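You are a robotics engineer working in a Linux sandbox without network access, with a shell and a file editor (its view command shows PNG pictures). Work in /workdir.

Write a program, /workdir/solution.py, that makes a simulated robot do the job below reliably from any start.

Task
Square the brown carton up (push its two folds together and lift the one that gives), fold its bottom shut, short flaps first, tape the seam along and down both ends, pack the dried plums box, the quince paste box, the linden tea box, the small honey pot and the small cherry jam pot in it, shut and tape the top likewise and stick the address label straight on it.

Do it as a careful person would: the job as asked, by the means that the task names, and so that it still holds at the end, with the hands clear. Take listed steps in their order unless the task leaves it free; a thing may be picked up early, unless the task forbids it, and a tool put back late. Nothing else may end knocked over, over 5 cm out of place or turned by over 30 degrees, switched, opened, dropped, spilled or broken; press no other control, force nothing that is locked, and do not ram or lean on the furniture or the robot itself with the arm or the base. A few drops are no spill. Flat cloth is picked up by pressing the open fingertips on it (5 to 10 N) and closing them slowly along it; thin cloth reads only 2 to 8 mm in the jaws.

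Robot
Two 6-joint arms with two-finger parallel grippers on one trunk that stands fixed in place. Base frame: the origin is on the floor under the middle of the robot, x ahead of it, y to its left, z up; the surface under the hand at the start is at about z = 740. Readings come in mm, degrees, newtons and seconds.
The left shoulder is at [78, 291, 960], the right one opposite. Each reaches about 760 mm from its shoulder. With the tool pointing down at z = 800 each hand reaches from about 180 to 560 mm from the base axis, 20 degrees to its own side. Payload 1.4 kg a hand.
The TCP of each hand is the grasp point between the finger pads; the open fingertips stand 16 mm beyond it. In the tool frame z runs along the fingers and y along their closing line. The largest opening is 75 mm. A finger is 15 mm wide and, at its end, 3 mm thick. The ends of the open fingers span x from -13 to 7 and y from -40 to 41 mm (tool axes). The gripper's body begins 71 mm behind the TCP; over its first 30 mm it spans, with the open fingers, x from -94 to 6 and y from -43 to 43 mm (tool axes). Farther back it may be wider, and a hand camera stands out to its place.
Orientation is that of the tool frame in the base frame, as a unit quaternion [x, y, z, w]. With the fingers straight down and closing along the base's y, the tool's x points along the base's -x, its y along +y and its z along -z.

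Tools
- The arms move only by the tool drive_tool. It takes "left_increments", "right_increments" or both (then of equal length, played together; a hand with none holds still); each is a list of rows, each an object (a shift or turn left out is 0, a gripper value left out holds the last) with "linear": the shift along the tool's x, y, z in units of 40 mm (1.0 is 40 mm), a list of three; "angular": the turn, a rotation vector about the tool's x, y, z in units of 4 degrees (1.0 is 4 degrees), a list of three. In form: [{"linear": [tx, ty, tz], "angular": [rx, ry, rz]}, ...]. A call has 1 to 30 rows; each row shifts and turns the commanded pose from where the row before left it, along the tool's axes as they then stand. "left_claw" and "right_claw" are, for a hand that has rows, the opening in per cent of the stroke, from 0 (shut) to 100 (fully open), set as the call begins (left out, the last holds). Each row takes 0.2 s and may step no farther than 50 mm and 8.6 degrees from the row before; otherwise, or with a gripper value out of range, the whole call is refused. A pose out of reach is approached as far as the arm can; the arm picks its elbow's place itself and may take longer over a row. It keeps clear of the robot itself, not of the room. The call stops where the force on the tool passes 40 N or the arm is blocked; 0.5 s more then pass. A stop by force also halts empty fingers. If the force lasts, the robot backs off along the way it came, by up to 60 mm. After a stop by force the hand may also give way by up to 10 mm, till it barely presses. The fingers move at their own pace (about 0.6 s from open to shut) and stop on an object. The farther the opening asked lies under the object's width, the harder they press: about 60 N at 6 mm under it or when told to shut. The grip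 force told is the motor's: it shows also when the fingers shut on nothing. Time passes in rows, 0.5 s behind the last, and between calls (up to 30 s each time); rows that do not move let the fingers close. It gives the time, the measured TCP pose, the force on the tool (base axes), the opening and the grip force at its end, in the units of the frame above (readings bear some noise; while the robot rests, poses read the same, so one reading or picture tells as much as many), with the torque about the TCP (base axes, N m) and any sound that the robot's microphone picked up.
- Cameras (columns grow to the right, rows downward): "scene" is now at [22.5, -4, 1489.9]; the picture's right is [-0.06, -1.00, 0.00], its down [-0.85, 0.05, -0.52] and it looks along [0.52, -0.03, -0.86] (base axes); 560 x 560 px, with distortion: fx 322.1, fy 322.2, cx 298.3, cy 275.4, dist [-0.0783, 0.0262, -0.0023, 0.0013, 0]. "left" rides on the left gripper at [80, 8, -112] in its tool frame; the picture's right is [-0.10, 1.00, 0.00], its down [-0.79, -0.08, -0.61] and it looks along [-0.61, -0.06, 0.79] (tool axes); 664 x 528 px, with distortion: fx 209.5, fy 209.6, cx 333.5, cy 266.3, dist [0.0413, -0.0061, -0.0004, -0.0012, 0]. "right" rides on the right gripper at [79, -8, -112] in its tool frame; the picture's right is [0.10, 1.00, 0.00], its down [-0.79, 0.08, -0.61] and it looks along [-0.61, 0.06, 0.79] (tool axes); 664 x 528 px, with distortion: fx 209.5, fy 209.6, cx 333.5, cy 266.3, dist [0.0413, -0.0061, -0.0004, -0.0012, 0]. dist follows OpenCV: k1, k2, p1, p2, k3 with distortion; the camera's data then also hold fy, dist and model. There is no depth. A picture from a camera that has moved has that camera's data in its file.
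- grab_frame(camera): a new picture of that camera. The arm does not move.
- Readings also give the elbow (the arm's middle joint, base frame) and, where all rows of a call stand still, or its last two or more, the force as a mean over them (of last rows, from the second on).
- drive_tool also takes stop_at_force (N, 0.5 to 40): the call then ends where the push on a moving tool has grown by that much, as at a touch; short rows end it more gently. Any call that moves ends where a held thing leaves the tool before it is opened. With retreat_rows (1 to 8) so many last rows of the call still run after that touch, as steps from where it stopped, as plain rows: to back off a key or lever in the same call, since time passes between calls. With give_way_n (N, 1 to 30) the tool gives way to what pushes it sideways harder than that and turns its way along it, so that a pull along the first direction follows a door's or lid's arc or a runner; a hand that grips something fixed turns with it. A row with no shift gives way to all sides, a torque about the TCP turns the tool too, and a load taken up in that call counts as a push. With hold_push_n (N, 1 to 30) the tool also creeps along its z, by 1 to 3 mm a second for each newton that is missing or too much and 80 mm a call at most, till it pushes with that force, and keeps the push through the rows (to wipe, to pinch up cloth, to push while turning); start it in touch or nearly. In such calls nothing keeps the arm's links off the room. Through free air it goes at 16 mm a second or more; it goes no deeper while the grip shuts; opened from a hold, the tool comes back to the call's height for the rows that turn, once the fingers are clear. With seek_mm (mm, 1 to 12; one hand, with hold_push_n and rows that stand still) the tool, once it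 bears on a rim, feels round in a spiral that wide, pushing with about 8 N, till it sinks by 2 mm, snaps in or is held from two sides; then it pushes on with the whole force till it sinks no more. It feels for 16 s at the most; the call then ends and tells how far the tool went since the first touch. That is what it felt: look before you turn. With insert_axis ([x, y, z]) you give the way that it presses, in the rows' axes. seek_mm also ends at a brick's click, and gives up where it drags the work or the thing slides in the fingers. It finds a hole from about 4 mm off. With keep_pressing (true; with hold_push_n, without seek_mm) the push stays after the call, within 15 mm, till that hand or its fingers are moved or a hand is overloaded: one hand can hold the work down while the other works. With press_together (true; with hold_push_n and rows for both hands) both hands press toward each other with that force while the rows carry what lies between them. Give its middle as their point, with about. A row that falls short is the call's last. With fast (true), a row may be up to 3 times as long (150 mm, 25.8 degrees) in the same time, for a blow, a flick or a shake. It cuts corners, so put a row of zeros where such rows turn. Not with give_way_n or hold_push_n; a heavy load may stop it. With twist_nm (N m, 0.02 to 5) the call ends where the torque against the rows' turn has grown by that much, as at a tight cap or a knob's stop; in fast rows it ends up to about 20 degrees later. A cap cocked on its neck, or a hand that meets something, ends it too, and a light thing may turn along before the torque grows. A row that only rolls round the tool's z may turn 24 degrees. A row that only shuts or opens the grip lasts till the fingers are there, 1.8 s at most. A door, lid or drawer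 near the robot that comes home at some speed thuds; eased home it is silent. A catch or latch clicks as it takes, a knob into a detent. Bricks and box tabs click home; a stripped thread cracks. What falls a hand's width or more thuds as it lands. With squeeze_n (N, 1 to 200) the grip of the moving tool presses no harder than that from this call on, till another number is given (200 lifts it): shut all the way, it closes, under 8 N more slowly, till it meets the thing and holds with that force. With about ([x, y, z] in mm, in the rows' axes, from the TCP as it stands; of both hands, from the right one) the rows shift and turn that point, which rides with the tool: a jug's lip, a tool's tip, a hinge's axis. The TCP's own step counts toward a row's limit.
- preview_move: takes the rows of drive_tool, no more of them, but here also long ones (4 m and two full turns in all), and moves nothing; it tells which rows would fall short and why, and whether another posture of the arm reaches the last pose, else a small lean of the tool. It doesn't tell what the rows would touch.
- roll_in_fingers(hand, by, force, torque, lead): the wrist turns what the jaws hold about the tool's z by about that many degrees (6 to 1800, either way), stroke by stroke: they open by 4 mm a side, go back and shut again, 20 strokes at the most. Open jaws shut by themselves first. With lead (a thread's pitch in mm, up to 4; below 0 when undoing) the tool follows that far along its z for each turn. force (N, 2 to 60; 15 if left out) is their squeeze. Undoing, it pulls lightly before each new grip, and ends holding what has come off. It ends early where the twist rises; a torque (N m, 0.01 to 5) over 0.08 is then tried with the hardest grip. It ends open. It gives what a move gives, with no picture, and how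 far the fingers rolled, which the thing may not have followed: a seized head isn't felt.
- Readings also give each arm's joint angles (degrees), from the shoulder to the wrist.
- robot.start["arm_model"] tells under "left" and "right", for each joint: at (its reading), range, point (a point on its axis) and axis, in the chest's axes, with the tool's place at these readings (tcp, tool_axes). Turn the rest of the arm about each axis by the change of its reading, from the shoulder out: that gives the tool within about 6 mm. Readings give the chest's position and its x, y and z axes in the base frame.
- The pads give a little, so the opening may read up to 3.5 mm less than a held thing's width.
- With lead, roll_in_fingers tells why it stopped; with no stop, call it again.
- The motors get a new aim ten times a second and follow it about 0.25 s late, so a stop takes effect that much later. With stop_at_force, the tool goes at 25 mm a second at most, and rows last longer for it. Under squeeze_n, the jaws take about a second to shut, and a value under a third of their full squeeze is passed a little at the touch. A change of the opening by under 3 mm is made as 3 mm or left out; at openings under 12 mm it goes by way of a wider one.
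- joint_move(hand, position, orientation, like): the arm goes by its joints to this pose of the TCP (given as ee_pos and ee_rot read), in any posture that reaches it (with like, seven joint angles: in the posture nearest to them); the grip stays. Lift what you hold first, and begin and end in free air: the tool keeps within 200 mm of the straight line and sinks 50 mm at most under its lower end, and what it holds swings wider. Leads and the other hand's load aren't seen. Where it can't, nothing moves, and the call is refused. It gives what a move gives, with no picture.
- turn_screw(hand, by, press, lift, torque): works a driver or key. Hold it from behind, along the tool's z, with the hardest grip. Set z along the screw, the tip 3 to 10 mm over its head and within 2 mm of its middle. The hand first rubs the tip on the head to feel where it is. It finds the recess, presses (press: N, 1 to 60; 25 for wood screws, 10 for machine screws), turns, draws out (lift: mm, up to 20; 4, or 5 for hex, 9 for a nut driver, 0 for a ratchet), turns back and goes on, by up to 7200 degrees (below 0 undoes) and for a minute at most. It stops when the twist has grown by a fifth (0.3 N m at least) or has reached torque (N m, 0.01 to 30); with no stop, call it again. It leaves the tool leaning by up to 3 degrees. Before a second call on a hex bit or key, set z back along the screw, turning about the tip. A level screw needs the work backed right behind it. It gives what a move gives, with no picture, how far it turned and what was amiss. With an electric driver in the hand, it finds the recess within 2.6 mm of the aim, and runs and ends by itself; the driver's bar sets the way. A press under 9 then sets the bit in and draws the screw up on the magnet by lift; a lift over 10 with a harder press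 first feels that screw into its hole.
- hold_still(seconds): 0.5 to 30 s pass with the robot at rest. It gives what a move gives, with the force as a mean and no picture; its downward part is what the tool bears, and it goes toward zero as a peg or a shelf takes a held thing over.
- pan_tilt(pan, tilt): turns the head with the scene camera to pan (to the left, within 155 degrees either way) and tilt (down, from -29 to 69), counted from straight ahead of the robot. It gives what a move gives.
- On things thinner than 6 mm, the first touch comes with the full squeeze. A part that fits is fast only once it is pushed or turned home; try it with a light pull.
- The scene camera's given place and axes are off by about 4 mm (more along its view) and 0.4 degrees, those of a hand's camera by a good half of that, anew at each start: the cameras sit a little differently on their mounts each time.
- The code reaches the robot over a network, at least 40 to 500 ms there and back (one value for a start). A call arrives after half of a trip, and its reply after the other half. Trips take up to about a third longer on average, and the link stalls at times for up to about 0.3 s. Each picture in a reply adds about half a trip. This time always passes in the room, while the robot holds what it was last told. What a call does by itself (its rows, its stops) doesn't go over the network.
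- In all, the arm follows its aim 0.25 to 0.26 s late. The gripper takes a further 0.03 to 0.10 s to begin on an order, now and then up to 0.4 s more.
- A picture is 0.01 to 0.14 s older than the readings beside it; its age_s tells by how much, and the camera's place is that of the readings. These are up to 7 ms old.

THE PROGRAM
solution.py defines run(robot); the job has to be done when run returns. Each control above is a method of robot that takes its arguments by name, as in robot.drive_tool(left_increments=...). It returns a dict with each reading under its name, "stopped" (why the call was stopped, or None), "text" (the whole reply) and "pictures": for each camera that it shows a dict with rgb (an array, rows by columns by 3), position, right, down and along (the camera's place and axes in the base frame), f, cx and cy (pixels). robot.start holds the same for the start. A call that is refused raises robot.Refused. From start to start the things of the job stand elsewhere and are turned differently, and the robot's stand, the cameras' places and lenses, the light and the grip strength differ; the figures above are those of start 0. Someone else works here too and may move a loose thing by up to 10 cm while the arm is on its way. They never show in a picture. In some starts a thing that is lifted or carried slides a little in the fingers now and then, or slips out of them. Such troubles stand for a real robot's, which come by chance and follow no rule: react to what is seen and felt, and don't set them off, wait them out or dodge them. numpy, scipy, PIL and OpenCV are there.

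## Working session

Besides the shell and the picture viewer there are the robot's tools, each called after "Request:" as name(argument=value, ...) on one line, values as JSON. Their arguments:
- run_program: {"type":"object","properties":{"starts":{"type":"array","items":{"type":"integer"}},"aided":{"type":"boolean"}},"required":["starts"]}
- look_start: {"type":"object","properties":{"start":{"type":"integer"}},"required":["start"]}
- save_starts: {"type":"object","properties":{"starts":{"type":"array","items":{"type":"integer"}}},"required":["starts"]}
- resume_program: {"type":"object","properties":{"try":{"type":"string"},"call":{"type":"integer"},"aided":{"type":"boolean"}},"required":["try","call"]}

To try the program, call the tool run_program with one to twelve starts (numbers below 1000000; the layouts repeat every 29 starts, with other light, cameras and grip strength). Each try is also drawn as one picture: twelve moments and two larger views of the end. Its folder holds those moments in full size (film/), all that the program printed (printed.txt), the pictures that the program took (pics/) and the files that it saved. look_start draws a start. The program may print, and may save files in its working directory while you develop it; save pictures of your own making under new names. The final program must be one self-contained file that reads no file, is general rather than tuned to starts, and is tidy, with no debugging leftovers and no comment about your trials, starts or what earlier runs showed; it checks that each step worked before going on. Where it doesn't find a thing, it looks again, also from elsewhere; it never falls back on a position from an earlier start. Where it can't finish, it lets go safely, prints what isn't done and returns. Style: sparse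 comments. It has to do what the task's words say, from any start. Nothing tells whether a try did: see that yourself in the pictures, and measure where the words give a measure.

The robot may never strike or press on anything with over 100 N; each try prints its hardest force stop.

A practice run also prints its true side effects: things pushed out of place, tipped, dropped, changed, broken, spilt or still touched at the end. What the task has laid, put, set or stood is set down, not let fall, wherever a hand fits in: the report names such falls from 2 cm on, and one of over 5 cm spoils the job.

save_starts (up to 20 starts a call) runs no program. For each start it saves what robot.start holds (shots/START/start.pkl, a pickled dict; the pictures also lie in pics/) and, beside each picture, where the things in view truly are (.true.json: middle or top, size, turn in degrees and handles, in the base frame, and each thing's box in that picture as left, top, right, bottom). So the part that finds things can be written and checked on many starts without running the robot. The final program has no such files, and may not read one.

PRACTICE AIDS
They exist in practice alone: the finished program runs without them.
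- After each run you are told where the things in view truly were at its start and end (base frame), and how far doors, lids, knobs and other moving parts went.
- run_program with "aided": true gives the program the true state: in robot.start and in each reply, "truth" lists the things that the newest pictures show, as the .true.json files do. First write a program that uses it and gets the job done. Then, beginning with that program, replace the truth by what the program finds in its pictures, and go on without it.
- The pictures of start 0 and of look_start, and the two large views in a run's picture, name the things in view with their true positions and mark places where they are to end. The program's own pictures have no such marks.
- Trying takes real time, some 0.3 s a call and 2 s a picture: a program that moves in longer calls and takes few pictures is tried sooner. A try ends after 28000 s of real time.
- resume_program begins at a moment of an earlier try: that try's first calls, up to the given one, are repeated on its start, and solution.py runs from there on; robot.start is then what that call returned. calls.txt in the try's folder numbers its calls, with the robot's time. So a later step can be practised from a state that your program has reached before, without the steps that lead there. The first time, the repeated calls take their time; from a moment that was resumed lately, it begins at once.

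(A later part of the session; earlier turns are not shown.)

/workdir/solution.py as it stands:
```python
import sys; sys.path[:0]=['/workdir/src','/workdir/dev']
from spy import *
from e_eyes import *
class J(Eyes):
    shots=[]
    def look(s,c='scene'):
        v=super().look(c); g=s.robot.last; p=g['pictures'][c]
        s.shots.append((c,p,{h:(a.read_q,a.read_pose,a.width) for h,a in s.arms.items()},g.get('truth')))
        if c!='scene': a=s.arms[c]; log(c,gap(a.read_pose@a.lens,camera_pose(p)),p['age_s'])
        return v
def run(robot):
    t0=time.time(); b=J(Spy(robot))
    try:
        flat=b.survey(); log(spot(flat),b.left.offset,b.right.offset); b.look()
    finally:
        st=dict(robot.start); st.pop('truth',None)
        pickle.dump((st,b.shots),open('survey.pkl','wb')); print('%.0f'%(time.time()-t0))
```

```bash
cd /workdir && cat dev/rig.py
```

```text
"""dev wrapper round Mover: logging, truth, resume state, dry runs"""
import sys,pickle,glob,traceback; sys.path[:0]=['/workdir/src','/workdir/dev']
from c_stroke import *
np.set_printoptions(precision=1,suppress=True,linewidth=190)
LOG=open('log.txt','w')
def log(*a): print(*a,file=LOG,flush=True)
CAL={'left':([0.07,-0.24,1.23,-1.04,1.12,5.24],[-1.8,-1.9,0,-0.05,-0.39,0.03]),'right':([-0.16,-0.6,1.43,-1.2,0.25,6.6],[2.3,-1.5,-4,0.06,0.09,0.09])}
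def P(x,y,z,yaw=0,pitch=0,roll=0): return frame([x,y,z],turn(Z,yaw)@turn(Y,-pitch)@DOWN@turn(Z,roll))
def tip(T,t=(0,0,15)): return T@frame(-np.array(t,float))
class Rig(Mover):
    dry=None; states=[]; truth={}
    def __init__(s,robot):
        real=robot.start
        if 'arm_model' not in real or 'left' not in real.get('pictures',{}): robot.start=pickle.load(open('/workdir/shots/12/start.pkl','rb'))
        super().__init__(robot); robot.start=s.reply=real; s.mem={}; s.n=0; s.k=0
        for h,a in s.arms.items():
            a.offset=np.array(CAL[h][0]); a.lens=nudge(a.lens,np.array(CAL[h][1])); a.read(real); a.reset()
        rec=s.dry[0] if s.dry else None
        if real['time']>0 and not s.dry:
            for f in sorted(glob.glob('/workdir/runs/*/state.pkl'))[::-1]:
                r=[r for r in pickle.load(open(f,'rb')) if abs(r[0]-real['time'])<.06 and np.allclose(r[1],list(real['left_ee_pos'])+list(real['right_ee_pos']),atol=.5)]
                if r: rec=r[-1]; log('resumed',f); break
            else: raise Trouble('no state')
        if rec:
            arms,s.mem=pickle.loads(rec[2])
            for h in SIDES: vars(s.arms[h]).update(vars(arms[h]))
        s.blocks=s.mem.setdefault('blocks',s.blocks)
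        s.world(real.get('truth') or [])
    def world(s,truth):
        for t in truth:
            if 'size' in t and 'centre' in t and not t['name'].startswith(('brown','address')) and not(t['name']=='red tape gun' and s.mem.get('held')):
                if t['name']!='leaflet': s.blocks[t['name']]=[block(frame(t['centre'],turn(Z,t['yaw'])),t['size'])]
        if s.mem.get('packed'): [s.blocks.pop(n,None) for n in SLOTS]
        s.blocks.setdefault('leaflet',[block(frame([790,-50,880]),[80,420,280])])
    def keep(s,r):
        if s.dry: return
        s.states.append((r['time'],list(r['left_ee_pos'])+list(r['right_ee_pos']),pickle.dumps((s.arms,s.mem)))); pickle.dump(s.states,open('state.pkl','wb'))
    def take(s,r):
        s.n+=1
        if s.dry:
            for a in s.arms.values(): a.read_q=a.aim-a.offset; a.read_pose=a.forward(a.read_q)
            return r
        super().take(r); s.keep(r)
        extra=[l for l in r['text'].split('\n') if not l.startswith(('left_','right_','time','chest','head','left joints','right joints','stops so far')) and l]
        if extra and not(getattr(s,'mute',0) and all(e.startswith('heard') for e in extra)): log('   TEXT',*extra)
        if 'out of reach' in r['text']: raise Trouble('fell short')
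        return r
    def drive(s,paths,leads=None,**k):
        n=max(map(len,paths.values())); B={}
        for a in s.arms.values():
            B[a]=a.balls(np.array(padded(paths.get(a,[a.aim]),n))-a.offset+np.array(padded((leads or {}).get(a,[a.lead]),n)))
        o=['%s self %.0f'%(a.side,d) for a in paths for d in[s.self_room(B[a]).min()] if d<0]
        d=ball_distance(*B.values()).min(); o+=['arms %.0f'%d]*int(d<30)
        for a in paths:
            b=a.balls(paths[a])
            o+=['%s %s %.0f'%(a.side,nm,d) for nm,bl in s.blocks.items() if nm not in('carton','table',*SLOTS) for d in [min(box_distance(b,*x).min() for x in bl)] if d<3]
        if o: (print if s.dry else log)('WARN line',[f for f in traceback.extract_stack() if f.filename.endswith('solution.py')][-1].lineno,*o)
        ok=super().drive(paths,leads,**k)
        if not ok: s.keep(s.reply)
        return ok
    def grip(s,a,mm,**k):
        if s.dry: a.width=mm
        w=super().grip(a,mm,**k); log(a.side,'grip',w); return w
    def force(s,a):
        lag=a.sent_q-a.read_q-a.rub*DEADBAND*.7; M=np.degrees(a.jacobian(a.q)[1][:3].T/1000/STIFFNESS[:,None])/DEADBAND[:,None]
        return np.linalg.lstsq(M,lag/DEADBAND,rcond=None)[0]
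    def rep(s,*arms):
        for a in arms: log('  ',a.side,'at',a.pose[:3,3],'err',gap(a.goal,a.pose),'F',s.force(a),'w',a.width)
    def wait(s,t): s.take(s.robot.hold_still(seconds=t))
    def look(s,c):
        g=s.robot.grab_frame(camera=c); p=g['pictures'][c]
        T=camera_pose(p) if c=='scene' else s.arms[c].pose@s.arms[c].lens
        if not s.dry: pickle.dump((c,p,T,{h:(a.pose,a.width) for h,a in s.arms.items()},g.get('truth')),open('shot%02d.pkl'%s.k,'wb'))
        s.k+=1; s.truth={t['name']:t for t in g.get('truth') or []}
        if not s.dry: s.world(s.truth.values()); s.keep(g if 'left_ee_pos' in g else dict(s.reply,time=g.get('time',-1)))
        return p
    def box(s,cams=('scene',),guess=None):
        """true carton frame: origin mid box, x to right wall, y to front wall, z to top"""
        if s.dry:
            if guess is not None: s.mem['B']=guess
            B=s.mem['B']; s.a=s.mem['a']
        else:
            T={}
            for c in cams: s.look(c); T.update(s.truth)
            a=next((t['now'] for n,t in T.items() if n.endswith(('left wall','right wall'))),None) or next((180-t['now'] for n,t in T.items() if n.endswith('back wall')),90)
            c,n=np.cos(np.radians(a)),np.sin(np.radians(a)); k=153.
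            mid={'front':np.array([0,k/2]),'back':np.array([k*c,k/2-k*n]),'left':np.array([-111.5+k*c/2,k/2-k*n/2]),'right':np.array([111.5+k*c/2,k/2-k*n/2])}
            P_,Q=[],[]; fl=s.mem.setdefault('flaps',{})
            for nm,t in T.items():
                w=nm.split()
                if nm=='brown carton': P_.append([0,k/2,0]); Q.append(t['centre'])
                elif nm=='brown carton inside': P_.append([0,0,-44.5]); Q.append(t['top'])
                elif nm.endswith('wall'): P_.append([*mid[w[2]],0]); Q.append(t['centre'])
                elif nm.endswith('flap'): P_.append([*mid[w[2]],(51 if w[2] in('front','back') else 47)*(1 if w[3]=='top' else -1)]); Q.append(t['pivot']); fl[w[2][0]+w[3][0]]=t['now']
            P_,Q=np.array(P_),np.array(Q); R,res=Rotation.align_vectors(Q-Q.mean(0),P_-P_.mean(0)); R=R.as_matrix()
            B=frame(Q.mean(0)-R@P_.mean(0),R)
            log('#%d t=%.0f BOX a=%.1f'%(s.k-1,s.reply['time'],a),B[:3,3],'x',(B[:3,0]*100).round(),'z',(B[:3,2]*100).round(),'res %.1f'%(res/len(Q)**.5),' '.join('%s%s=%.0f'%(n.split()[2][0],n.split()[3][0],t['now']) for n,t in sorted(T.items()) if 'flap' in n and abs(t['now'])>1.5))
            s.a=s.mem['a']=a; s.mem['B']=B
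        fl=s.mem.get('flaps',{}); ext=[51+76*max(max(np.cos(np.radians(fl.get(w+e,0))),0) for w in 'fblr') for e in 'bt']
        s.blocks['carton']=[block(B@frame([0,0,(ext[1]-ext[0])/2]),[227,157,sum(ext)])]
        if not s.dry: s.keep(dict(s.reply))
        return B
def mframe(B):
    y=B[:3,0]*np.sign(B[1,0]); return frame(B[:3,3],turn(Z,heading(y)-90))
def uframe(B):
    """standing carton: x along the seam toward the left, z up"""
    x=B[:3,0]*np.sign(B[1,0]); return frame(B[:3,3],turn(Z,heading(x)))
def describe(R): z=R[:,2]; return '(lean %.0f to %.0f, x to %.0f)'%(np.degrees(np.arccos(-z[2])),heading(z),heading(R[:,0]))
def flap_plan(b,arm,U,flap,marks,angles,pair=None,radius=55,along=0,wall=None):
    keys=[]
    for m in marks:
        an={**angles,flap:m}
        if pair: an[pair]=m
        keys.append((apply(flap_frame(U,flap,m),[along,4+22*(m==0),radius+15*(m==0)]),panels(U,an)+([wall] if wall else [])))
    axes,sc=plan_stroke(b,arm,keys)
    (print if b.dry else log)(arm.side,flap,sc,*[describe(R) for R in axes])
    def path(A,out=0,N=0):
        F=[flap_frame(U,flap,a) for a in A]
        return arm,place_tool(blend(axes,marks,A),np.array([apply(f,[along,4+out,radius]) for f in F])),np.array([-f[:3,1] for f in F])*np.reshape(N,(-1,1))
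    return path
HOME={'left':P(300,230,1030,0,10),'right':P(300,-230,1030,0,10)}
def home(b,*arms):
    for a in arms or b.arms.values(): b.travel(a,HOME[a.side])
def pinch_fold(b,flap,U,U2,U3,an,N=8,tq=250,top=76,hold=False):
    L=b.left; w=L.width; L.width=4; rest=.6*(top-7)+3
    st=[(flap_frame(U2,flap,m),0,panels(U2,{**an,flap:m})) for m in np.linspace(0,top,4)]
    st=[(flap_frame(U,flap,0),50,[]),(flap_frame(U,flap,0),0,[])]+st+[(flap_frame(U3,flap,rest),k,[]) for k in(0,50)]
    s,a,h=best_hold(b,[L],flap_holds(flap),st); L.width=w
    (print if b.dry else log)('%.0f'%s,h[:3,3],h[:3,2]*100,h[:3,0]*100)
    at=lambda m,U=U2:flap_frame(U,flap,m)@h
    b.grip(L,36); b.travel(L,at(0,U)@frame([0,0,-50]),margin=10); b.slide(L,at(0,U)); b.settle(L); b.grip(L,0)
    b.slide(L,frame([0,0,2])@at(0,U),frame([0,0,2])@at(0),at(0),mm=8); b.box(guess=U2)
    def W(m):
        F=flap_frame(U2,flap,m); f=-Z*N; ax=np.cross(F[:3,1],F[:3,2])
        return np.r_[f,np.cross(F[:3,3]-at(m)[:3,3],f)+ax*tq]
    def fold(m0,m): A=np.linspace(m0,m,int(abs(m-m0)/3)+2)[1:]; b.push((L,[at(x) for x in A],[W(x) for x in A]))
    if hold:
        R=b.right; V=uframe(b.mem['B']); s,H=bar_hold(b,V,flap,an); (print if b.dry else log)('bar %.0f'%s); bar=lambda x,z:V@frame([x,0,z])@H
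        b.grip(R,0); b.travel(R,bar(-25,100),margin=8); b.slide(R,bar(0,45)); b.settle(R); Hs=np.arange(40,-1,-4)
        b.push((R,[bar(0,z) for z in Hs],np.outer(np.interp(Hs,[0,35],[5,0]),-Z))); b.box(); b.rep(R)
    fold(0,36); b.box()
    if hold: b.slide(R,bar(0,45),bar(-25,100)); home(b,R); b.box()
    fold(36,top); b.box()
    b.push((L,[at(x) for x in np.linspace(top,rest,8)])); b.slide(L,at(rest,U3),mm=8); b.grip(L,36); b.slide(L,at(rest,U3)@frame([0,0,-50])); an[flap]=rest-3
    return uframe(b.box(guess=U3))
ROLLER=np.array([206,-33,0.])
GRIP=frame([12,0,-3],turn(Y,-35)@DOWN)
BACK=frame([25,0,-3],turn(Y,-20)@DOWN@turn(Z,180))
GUN=np.vstack([chain([-72,0,0],[40,0,0],17,5),*[[[100+28*np.cos(t),26+28*np.sin(t),0,30]] for t in np.arange(0,6.2,.9)],*[chain([150,-15,z],[200,-25,z],19,3) for z in(-12,12)]])
def pickgun(b,G,hold,a=None):
    a=a or b.right; T=G@hold; b.grip(a,60); b.travel(a,T@frame([0,0,-60])); b.slide(a,T,mm=8); b.settle(a); b.grip(a,0)
    b.blocks.pop('red tape gun',None); b.mem['held']=1; b.mem['hold']=hold
    a.weight=4.5; a.middle=apply(inverse(hold),[76,14,5]); a.load=np.c_[apply(inverse(hold),GUN[:,:3]),GUN[:,3]]
    b.slide(a,frame([0,0,20])@T,mm=4); b.slide(a,frame([0,0,120])@T)
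def gunat(U,s,h,th):
    """roller axis at s along the seam, h over the carton's middle; travels toward +x"""
    return U@frame([s,0,h],np.c_[-Z,-X,Y]@turn(Z,-th))@frame(-ROLLER)
def roof(U,along,h,lean=30,flip=1):
    return U@tip(frame([along,0,HALF[2]+2+h],turn(Y,lean)@pointing(-Z,Y*flip)),TIP)
def seam(d):
    """roller axis (s,h) and inward normal at distance d along the tape's way; d=0 at the first edge's start of rounding"""
    a,t,r=HALF[0]+1.8,HALF[2]+1.8,12; q=r*np.pi/2
    if d<0: ang,p=0,(-a,t+d)
    elif d<q: ang,p=d/r,(-a,t)
    elif d<q+2*a: ang,p=np.pi/2,(d-q-a,t)
    elif d<2*q+2*a: ang,p=(d-2*a)/r,(a,t)
    else: ang,p=np.pi,(a,t-(d-2*q-2*a))
    n=np.array([np.cos(ang),0,-np.sin(ang)]); return np.array([p[0],0,p[1]])-r*n,n
def roll(b,U,D,th,N,out=0,pull=0,**k):
    R=b.right; hold=b.mem['hold']; D,th,N,out=np.broadcast_arrays(np.atleast_1d(D),th,N,out); Ts,Ws=[],[]
    for d,t,f,o in zip(D,th,N,out):
        p,n=seam(d); p=p-o*n; T=gunat(U,p[0],p[2],t)@hold; F=U[:3,:3]@(n*f+np.cross(n,Y)*pull)
        Ts.append(T); Ws.append(np.r_[F,np.cross(apply(U,p)-T[:3,3],F)])
    return b.follow(R,Ts,np.array(Ws),apply(inverse(hold),ROLLER),[U[:3,:3]@seam(d)[1] if f>0 else None for d,f in zip(D,N)],**k)
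def gunlog(b,U):
    R=b.right; G=R.pose@inverse(b.mem['hold']); t=b.truth.get('red tape gun')
    log('   roller',apply(inverse(U),apply(G,ROLLER)),'true-est',U[:3,:3].T@(t['centre']-apply(G,[66.7,17.7,0])) if t else None,'F',-U[:3,:3].T@(b.reply['right_ft_force']+Z*R.weight),'bias',R.bias,[n for n in b.truth if 'tape' in n and 'gun' not in n])
def fine(b,U,D,th,N,out=0,step=1,**k):
    D,th,N,out=np.broadcast_arrays(np.atleast_1d(D),th,N,out); o=[]; b.mute=True
    for i in range(0,len(D),step):
        s=slice(i,i+step); ok=roll(b,U,D[s],th[s],N[s],out[s],step=step,**k)
        p=apply(inverse(U),apply(b.right.pose@inverse(b.mem['hold']),ROLLER))
        h=[l[7:] for l in b.reply['text'].split('\n') if l.startswith('heard')]
        o.append('%.0f/%.1f:(%.0f,%.1f)%s'%(D[s][-1],N[s][-1],p[0],p[2],'*'+h[0].upper() if h else ''))
        if not ok: o.append('STOP'); break
    b.mute=False; log(' '.join(o))
Q=12*np.pi/2; END=2*Q+2*(HALF[0]+1.8)
def corner(b,U,d0,d1,th0,th1,N=4,step=3):
    """release at d0, round the edge in the air, press again at d1"""
    fine(b,U,[d0]*2,th0,[1.5,0],[0,1.5],step=2)
    D=np.linspace(d0,d1,10)[1:]; fine(b,U,D,np.linspace(th0,th1,10)[1:],0,[3,4,4,4,4,4,4,3,2],step=3)
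    fine(b,U,[d1]*5,th1,[0,0,1,2.5,N],[2,.5,0,0,0],step=1)
def viewpose(b,a,cam,target,ups=(25,32,18)):
    d=unit(np.array(target,float)-cam); Ts=[]
    for up in ups:
        v=np.array([0,-np.sin(np.radians(up)),np.cos(np.radians(up))]); R0=Rotation.align_vectors([d],[v])[0].as_matrix()
        Ts+=[frame(cam,turn(d,r)@R0)@inverse(a.lens) for r in range(0,360,10)]
    q,r=a.joints(np.array(Ts)); sc=np.minimum(np.minimum(r*1.5,b.room(a,q)+5),25)
    (print if b.dry else log)('view %.0f'%sc.max()); return Ts[sc.argmax()]
def probe(b,arm,way,step=9,most=6):
    """moves along way until the hand stays behind; returns the pose there"""
    start=arm.goal; off=way@(arm.pose[:3,3]-start[:3,3]); at=0
    for _ in range(most):
        b.slide(arm,frame(way*(at+step))@start,mm=3)
        now=way@(arm.pose[:3,3]-start[:3,3])-off
        if now-at<step*.4: return arm.pose
        at=now
    raise Trouble('nothing felt')
def steady_pose(b,arm,U,others,points,lean=62):
    A=ATTITUDES[-ATTITUDES[:,2,2]>np.cos(np.radians(lean))]
    T=np.concatenate([place_tool(A,apply(U,p)) for p in points]); q,r=arm.joints(T); T,q,r=T[r>6],q[r>6],r[r>6]; bl=arm.balls(q)
    ok=(bl[:,LINK_BALLS:,2]-bl[:,LINK_BALLS:,3]).min(1)>T[0,2,3]-22
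    low=(bl[:,LINK_BALLS:,2]-bl[:,LINK_BALLS:,3]).min(1)-apply(U,points[0])[2]
    c=np.min([ball_distance(bl,o[None])-25 for o in others]+[b.self_room(bl)+10,r*1.5,np.full(len(r),35)],0)+8*-T[:,2,2]-99*(low<-5)
    k=c.argmax(); (print if b.dry else log)('steady %.0f'%c[k],apply(inverse(U),apply(T[k],TIP)),describe(T[k][:3,:3])); return T[k]
def tape(b,U,T1=5,T2=-50):
    L,R=b.left,b.right; hold=b.mem['hold']; x=U[:3,0]
    g=lambda d,th,out:gunat(U,*(seam(d)[0]-out*seam(d)[1])[[0,2]],th)@hold
    at=lambda T:apply(inverse(U),apply(T@inverse(hold),ROLLER))
    b.travel(R,g(Q+25,T1,16),margin=5); b.settle(R)
    dh=0 if b.dry else at(probe(b,R,-Z))[2]-seam(Q+25)[0][2]-.7
    U=U@frame([0,0,dh]); b.slide(R,g(Q+25,T1,16),g(Q/2,T1,20),g(-10,T1,16),g(-48,T1,16),mm=8); b.settle(R)
    ds=0 if b.dry else at(probe(b,R,x))[0]-seam(-48)[0][0]+.7
    U=U@frame([ds,0,0]); log('felt',ds,dh)
    fine(b,U,-48,T1,[1,2.5,4],step=3); fine(b,U,np.linspace(-45,-10,12),T1,4,step=3)
    corner(b,U,-10,Q+8,T1,T1)
    fine(b,U,np.arange(Q+13,125,5),T1,6,step=4); b.box()
    b.push((L,[L.goal]*4,np.outer([12,8,4,0],-Z))); b.slide(L,frame([0,0,40])@L.goal)
    b.travel(L,P(400,330,1080,20,20),ignore=['carton']); b.grip(L,0)
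    D=np.linspace(125,END-Q-9,24); fine(b,U,D,np.interp(D,[130,D[-1]],[T1,T2]),6,step=4); fine(b,U,D[-1],T2,[3,1],step=2); b.box()
    if not b.dry: dh=at(R.pose)[2]+1-seam(D[-1])[0][2]; U=U@frame([0,0,dh]); log('dh',dh)
    T=steady_pose(b,L,U,R.balls(R.solve([g(d,T2,0) for d in(D[-1],END,END+45)])),[[s,-52,52.5] for s in(-40,10,60)])
    b.travel(L,frame([0,0,25])@T,margin=5); b.settle(L); b.slide(L,T,mm=5); b.push((L,[T]*4,np.outer([3,6,9,12],-Z))); b.box()
    corner(b,U,D[-1],END+15,T2,T2)
    fine(b,U,np.linspace(END+18,END+45,10),T2,4,step=2); b.box()
    fine(b,U,END+45,T2,[3,2,1,0],step=2); fine(b,U,END+45,T2,0,np.arange(4,30,5),step=3)
    b.push((L,[T]*4,np.outer([9,6,3,0],-Z))); b.slide(L,frame([0,0,40])@T); b.travel(L,P(400,330,1080,20,20),ignore=['carton']); b.box()
def putgun(b,G):
    a=b.right; T=G@b.mem['hold']; b.travel(a,frame([0,0,70])@T); b.settle(a); b.slide(a,frame([0,0,8])@T,frame([0,0,-2])@T,mm=5)
    a.weight=0; b.push((a,[T]*3)); b.grip(a,60); a.load=np.zeros((0,4)); b.mem['held']=0; b.slide(a,T@frame([0,0,-70])); b.mem['G']=G
def gunframe(b,G):
    t=b.truth.get('red tape gun') if not b.dry else None
    return frame(t['centre'],turn(Z,t['yaw']))@frame([-66.7,-17.7,0]) if t else G
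def shut(b,U):
    L=b.left; b.grip(L,75); r=lambda h:roof(U,60,h,28,-1)
    b.travel(L,r(80),margin=8); b.settle(L)
    H=np.arange(75,-1,-5); b.push((L,[r(h) for h in H],np.outer(np.interp(H,[0,45,55],[20,6,0]),-Z))); L.busy=True
    return uframe(b.box())
def pivots(b,U,p,lifts):
    o=[]
    for a in (b.left,b.right):
        s=SIGN[a.side]; pt=apply(U,[s*113.5,*p]); slab=block(U@frame([0,0,30]),[227,300,300])
        axes,sc=plan_stroke(b,a,[(pt+Z*h,[slab]) for h in lifts]); (print if b.dry else log)(a.side,sc,describe(axes[0]),describe(axes[-1]))
        o.append((a,pt,axes[0],-s*U[:3,0]))
    def go(H,out,N,**k):
        H,out,N=np.broadcast_arrays(np.atleast_1d(H),out,N)
        return b.push(*[(a,place_tool(np.array([R]*len(H)),pt+np.outer(H,Z)-np.outer(out,n)),np.outer(N,n)) for a,pt,R,n in o],**k)
    for a,pt,R,n in o: b.grip(a,0); b.travel(a,place_tool(R[None],pt-n*25)[0],margin=5); b.settle(a)
    return go
def tumble(b,B,two,axis,spin,goal,closed=True,N=8,w=74):
    """turns the carton a quarter turn about a level axis; goal=(x,y,change of heading)"""
    one=b.other(two); corn=np.array(list(itertools.product((-113.5,113.5),(-78,78),(-52 if closed else -126,126))))
    h0=heading(axis); M0=frame(apply(B,[0,0,8*closed]),turn(Z,h0)); pts=apply(inverse(M0)@B,corn); half=113.5 if abs(axis@B[:3,0])>.7 else 78.3
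    def at(t,lift=0):
        R=turn(Z,h0+t*goal[2])@turn(X,spin*t)
        return frame([*(M0[:2,3]+t*(np.array(goal[:2])-M0[:2,3])),740-(pts@R[2]).min()+lift],R)
    slab=lambda M:[block(M,[2*half,360,360])]
    holds=np.array([frame([half,0,0],turn(X,ph)@turn(Y,90-cone)@DOWN@turn(Z,fl))@frame([-(6 if fl==0 else -8),0,-14.5]) for ph in range(-180,180,10) for cone in(10,20,30,40,50) for fl in(0,180)])
    b.grip(two,w); b.grip(one,0)
    st=[(at(0),25,[])]+[(at(t,8),0,slab(at(t,8))) for t in(0,.25,.5,.75,1)]+[(at(1),25,[])]
    s,_,H=best_hold(b,[two],holds,st,point=np.array([0,0,15.]),excuse=48)
    pr=lambda M,o=0:apply(M,[-half-o,0,0]); marks=[0,.5,1]
    axes,sc=plan_stroke(b,one,[(pr(at(t),o),slab(at(t))) for t,o in((0,16),(0,0),(.5,0),(1,0),(1,16))]); axes=axes[[0,2,4]]
    (print if b.dry else log)('two %.0f'%s,describe((at(0)@H)[:3,:3]),describe((at(1)@H)[:3,:3]),'one',sc,describe(axes[0]),describe(axes[-1]))
    TL=lambda t,l,o:at(t,l)@frame([o,0,0])@H
    TR=lambda t,l,o:place_tool(blend(axes,marks,[t]),pr(at(t,l),o))[0]
    def go(t,l,o,n,**k):
        A=np.array(np.broadcast_arrays(np.atleast_1d(t),l,o,n)).T; F=np.array([at(a[0])[:3,0]*a[3] for a in A])
        return b.push((two,[TL(*a[:3]) for a in A],-F),(one,[TR(*a[:3]) for a in A],F),**k)
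    for a,T in((two,TL),(one,TR)): b.travel(a,T(0,0,16),margin=5); b.settle(a)
    def chk(t,l=0): B2=b.box(); log('    off',gap(at(t,l)@inverse(M0)@B,B2)); b.rep(two,one)
    go(0,0,np.linspace(12,0,4),0); go(0,0,0,np.linspace(0,N,5)[1:]); chk(0)
    ts=np.linspace(0,1,21)[1:]; go(ts[:10],np.interp(ts[:10],[0,.15],[0,6]),0,N); chk(.5,6)
    go(ts[10:],np.interp(ts[10:],[.85,1],[6,-2]),0,N); chk(1)
    go(1,0,0,np.linspace(N,0,5)[1:]); go(1,0,np.linspace(4,16,4),0)
    if b.dry: b.mem['B']=at(1)@inverse(M0)@B
    return b.box()
def vhold(corner,psi,skew,flip,dip,w):
    c=np.array([113.5*corner[0],78.3*corner[1],0]); n=unit([-corner[0],-corner[1],0]); out=[]
    for p,s,f,d in zip(*np.broadcast_arrays(np.atleast_1d(psi),skew,flip,dip)):
        z=turn(Z,p)@n; A=pointing(z,np.cross(Z,z))@turn(Z,s); y=A[:,1]
        mid=c+np.array([-corner[0]*abs(y[0]),-corner[1]*abs(y[1]),0])*w/2
        A=A@turn(Y,d)@turn(Z,f); out.append(frame(mid,A)@frame([1,0,-14]))
    return np.array(out)
def turn_over(b,U,goal,spin=180,N=7,w=62,top=938,dz=0):
    k=1 if heading(U[:3,0])<90 else -1; d=unit([113.5,78.3*k,0]); top=top if spin else U[2,3]+4; zs=[U[2,3],top,792.5 if spin else U[2,3]]; corner={b.left:(1,k),b.right:(-1,-k)}; pick={}; sg=1 if spin else -1
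    def at(t,z):
        M=frame([*(U[:2,3]+t*(np.array(goal[:2])-U[:2,3])),z],turn(Z,t*goal[2])@U[:3,:3]@turn(d,spin*t)); return M
    G=np.array(list(itertools.product((-20,-10,0,10,20),(-20,-10,0,10,20),(0,180),(0,10,20,30,40),(10,20,30,40))),float)
    pose=lambda a,G,t,z,o:at(t,z)@frame([0,0,dz])@vhold(corner[a],G[:,0],G[:,1],G[:,2],G[:,3]*(1-t)-sg*G[:,4]*t,w)@frame([0,0,-o])
    keys=[(0,zs[0],45),(0,zs[0],0)]+[(t,top,0) for t in np.linspace(0,1,7)]+[(1,zs[2],0),(1,zs[2],45)]
    for a in corner:
        b.grip(a,w); q,r=a.joints(np.array([pose(a,G,*k) for k in keys])); S=np.minimum(22,r.min(0)*1.5)-99*(np.abs(np.diff(q,axis=0)).max((0,2))>70)
        good=np.flatnonzero(S>0); ex=np.r_[np.zeros(LINK_BALLS),99.*(np.linalg.norm(hand_balls(w)[:,[0,2]]-[0,15],axis=1)<24)]
        for row,(t,z,o) in zip(q[:,good],keys):
            bl=a.balls(row); S[good]=np.min([S[good],b.room(a,row,0,['carton'],alone=True)+5,(box_distance(bl,at(t,z)@frame([0,0,-37 if U[2,3]>830 else 37]),np.array([113.5,78.3,89]))+ex).min(-1)+12],0)
        k=(S-np.abs(G[:,:2]).sum(1)*.15-G[:,3:].sum(1)*.03).argmax(); pick[a]=G[k:k+1]; (print if b.dry else log)(a.side,S[k],G[k])
    def go(t,z,o,n,**k):
        A=np.array(np.broadcast_arrays(np.atleast_1d(t),z,o,n)).T; F=np.array([at(r[0],0)[:3,:3]@d*r[3] for r in A])
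        return b.push(*[(a,[pose(a,pick[a],*r[:3])[0] for r in A],-F*SIGN[a.side]) for a in corner],**k)
    for a in corner: b.travel(a,pose(a,pick[a],0,zs[0],45)[0],margin=5); b.settle(a)
    B=b.mem['B']
    def chk(t,z): B2=b.box(); log('    off',gap(at(t,z)@inverse(U)@B,B2)); b.rep(*corner)
    go(0,zs[0],np.linspace(38,0,7),0); go(0,zs[0],0,np.linspace(0,N,5)[1:]); chk(0,zs[0])
    go(0,np.linspace(zs[0],top,9)[1:],0,N); chk(0,top)
    for t0 in(0,1/3,2/3): go(t0+np.linspace(0,1/3,11)[1:],top,0,N); chk(t0+1/3,top)
    go(1,np.linspace(top,zs[2]-2,16)[1:],0,N); chk(1,zs[2])
    go(1,zs[2],0,np.linspace(N,0,5)[1:]); go(1,zs[2],np.linspace(5,45,6),0)
    if b.dry: b.mem['B']=at(1,zs[2])@inverse(U)@B
    return b.box()
SLOTS={'dried plums box':(-25,30,0,18),'linden tea box':(-26,-27,0,20),'small honey pot':(28,30,0,0),'small cherry jam pot':(28,-27,0,0),'quince paste box':(-20,24,40,0)}
def item(b,name):
    t=b.mem.setdefault('items',{}); 
    if not b.dry:
        for c in('scene','left','right'):
            b.look(c)
            if name in b.truth: t[name]=b.truth[name]; break
    t=t.get(name) or {x['name']:x for x in __import__('json').load(open('/workdir/shots/12/pics/000_scene.true.json'))['things']}.get(name) or dict(centre=[563,-473,761],yaw=0,size=[52,52,43])
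    return frame(t['centre'],turn(Z,t['yaw'])),np.array(t['size'])
def pack(b,U,name,N=15):
    a=b.left if 'box' in name else b.right; I,size=item(b,name); x,y,z,off=SLOTS[name]; y=y*np.sign(U[0,1]); out=turn(Z,180*(x<0)); h=size[2]
    grip=np.array([-off,0,h/2-14]); yaws=(0,180) if 'box' in name else range(0,360,15)
    cand=[(yaw,lam) for yaw in yaws for lam in range(0,26,4)]
    holds=np.array([frame(axes=turn(Z,yaw))@tip(frame(grip,turn(Y,-lam)@DOWN),TIP) for yaw,lam in cand])
    b.blocks.pop(name,None); b.grip(a,75)
    s,_,H=best_hold(b,[a],holds,[(I,0,[]),(I,50,[]),(frame([0,0,60])@I,0,[])],ignore=(),penalty=np.array([abs(l-10)*.3 for _,l in cand]))
    (print if b.dry else log)(name,size,'%.0f'%s,describe((I@H)[:3,:3])); T=I@H
    b.blocks[name]=[block(I,size)]; b.travel(a,T@frame([0,0,-50]),margin=10); b.settle(a); b.slide(a,T,mm=8); b.settle(a); w=b.grip(a,0,squeeze_n=N); b.wait(.5); log('w',a.width,b.reply[a.side+'_finger_force']); b.blocks.pop(name)
    if b.dry: a.width=size[1]
    a.load=np.array([[*apply(inverse(H),[k,0,0]),32] for k in(-18,0,18)]); b.slide(a,frame([0,0,60])@T)
    R=turn(X,10*np.sign(y))@out@turn(Y,-12)@DOWN
    at=lambda x,y,z:U@tip(frame([x,y,z],R),TIP); z0=-45.3+z+h-14+12
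    hi=lambda z:U@tip(frame([x*.6,y*.4,z],turn(Y,-7)@out@turn(Y,-20)@DOWN if 0 else turn(X,-6*np.sign(U[0,1])*-1)@out@turn(Y,-20)@DOWN),TIP)
    b.travel(a,hi(124+h),margin=8); b.settle(a); b.slide(a,at(x*.4,y*.6,z0+60),at(x,y,z0+15),at(x,y,z0),mm=8); b.settle(a,times=2); b.rep(a)
    b.look('scene'); log('   held',apply(inverse(U),b.truth[name]['centre']) if name in b.truth else None)
    b.grip(a,size[1]+8,squeeze_n=200); a.load=np.zeros((0,4)); b.slide(a,at(x,y*.9,z0+15),at(x*.4,y*.5,z0+60),hi(150))
    b.travel(a,HOME[a.side]); U2=U if b.dry else b.box()
    log('   in',*[(n.split()[1],apply(inverse(U),t['centre']),t.get('tilt')) for n,t in b.truth.items() if n in SLOTS and abs(t['centre'][1])<130])
    for n in SLOTS:
        if n in b.truth and abs(b.truth[n]['centre'][1])<130: b.blocks.pop(n,None)
def short_flaps(b,U,tops):
    L,R=b.left,b.right; an={f:0 for f in SHORT_FLAPS+LONG_FLAPS}
    b.grip(L,0); b.grip(R,0); marks=[0,30,60,90,115,135]; x=U[:3,0]
    ps=[flap_plan(b,a,U,(s,0),marks,an,(-s,0),wall=screen(U[:3,3],x)) for a,s in((L,1),(R,-1))]
    for p in ps: a,T,_=p([0],30); b.travel(a,T[0])
    b.push(*[(p([0])[0],line(p([0],30)[1][0],p([0],0)[1][0],6)) for p in ps]); b.box()
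    for A in(np.arange(3,46,3),np.arange(48,91,3),np.arange(93,136,3)):
        b.push(*[p(np.minimum(A,t),0,np.interp(A,[0,45],[.5,2])) for p,t in zip(ps,tops)])
    b.push(*[p([t]*3,0,5) for p,t in zip(ps,tops)]); b.box(); b.rep(L,R)
    b.push(*[p(np.linspace(t,50,16),5,0) for p,t in zip(ps,tops)])
    b.push(*[(a,line(a.goal,frame(Z*50+x*SIGN[a.side]*30)@a.goal)) for a in(L,R)]); home(b); return uframe(b.box())
def carry(b,U,U2,an):
    best=None
    for a in b.arms.values(): a.width,a.w0=20,a.width
    for flap in LONG_FLAPS:
        holds=np.array([frame([al,0,52],turn(Y,sl)@pointing(-Z,Y*f)) for al in(-50,0,50) for sl in range(-45,46,15) for f in(1,-1)])
        st=[(flap_frame(u,flap,an[flap]),k,panels(u,an)) for u in(U,U2) for k in(0,45)]
        r=best_hold(b,[b.left,b.right],holds,st,excuse=60,penalty=np.abs(holds[:,0,3])*.02)
        if best is None or r[0]>best[0]: best=(*r,flap)
    for a in b.arms.values(): a.width=a.w0
    s,a,h,flap=best; (print if b.dry else log)('carry %.0f'%s,a.side,flap,h[:3,3],h[:3,2]*100)
    at=lambda U:flap_frame(U,flap,an[flap])@h
    b.grip(a,36); b.travel(a,at(U)@frame([0,0,-45]),margin=10); b.slide(a,at(U)); b.settle(a); b.grip(a,0)
    b.slide(a,frame([0,0,2])@at(U),frame([0,0,2])@at(U2),at(U2),mm=8); b.rep(a); b.grip(a,36); b.slide(a,at(U2)@frame([0,0,-45])); home(b,a)
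    return uframe(b.box(guess=U2))
def bar_hold(b,U,flap,an):
    R=b.right; w=R.width; R.width=0
    holds=np.array([frame([62,-16*flap[1],47],turn(Z,yw)@turn(X,s)@turn(Y,-52.5)@DOWN@turn(Z,180))@frame([8,0,-14]) for s in range(-40,41,5) for yw in(-10,0,10)])
    bl=[p for i,p in enumerate(panels(U,{**an,flap:30})) if i>3 or i%2==0]
    s,_,H=best_hold(b,[R],holds,[(U,0,bl),(U@frame([0,0,45]),0,bl),(U@frame([-25,0,100]),0,[])],excuse=0); R.width=w
    return s,H
```

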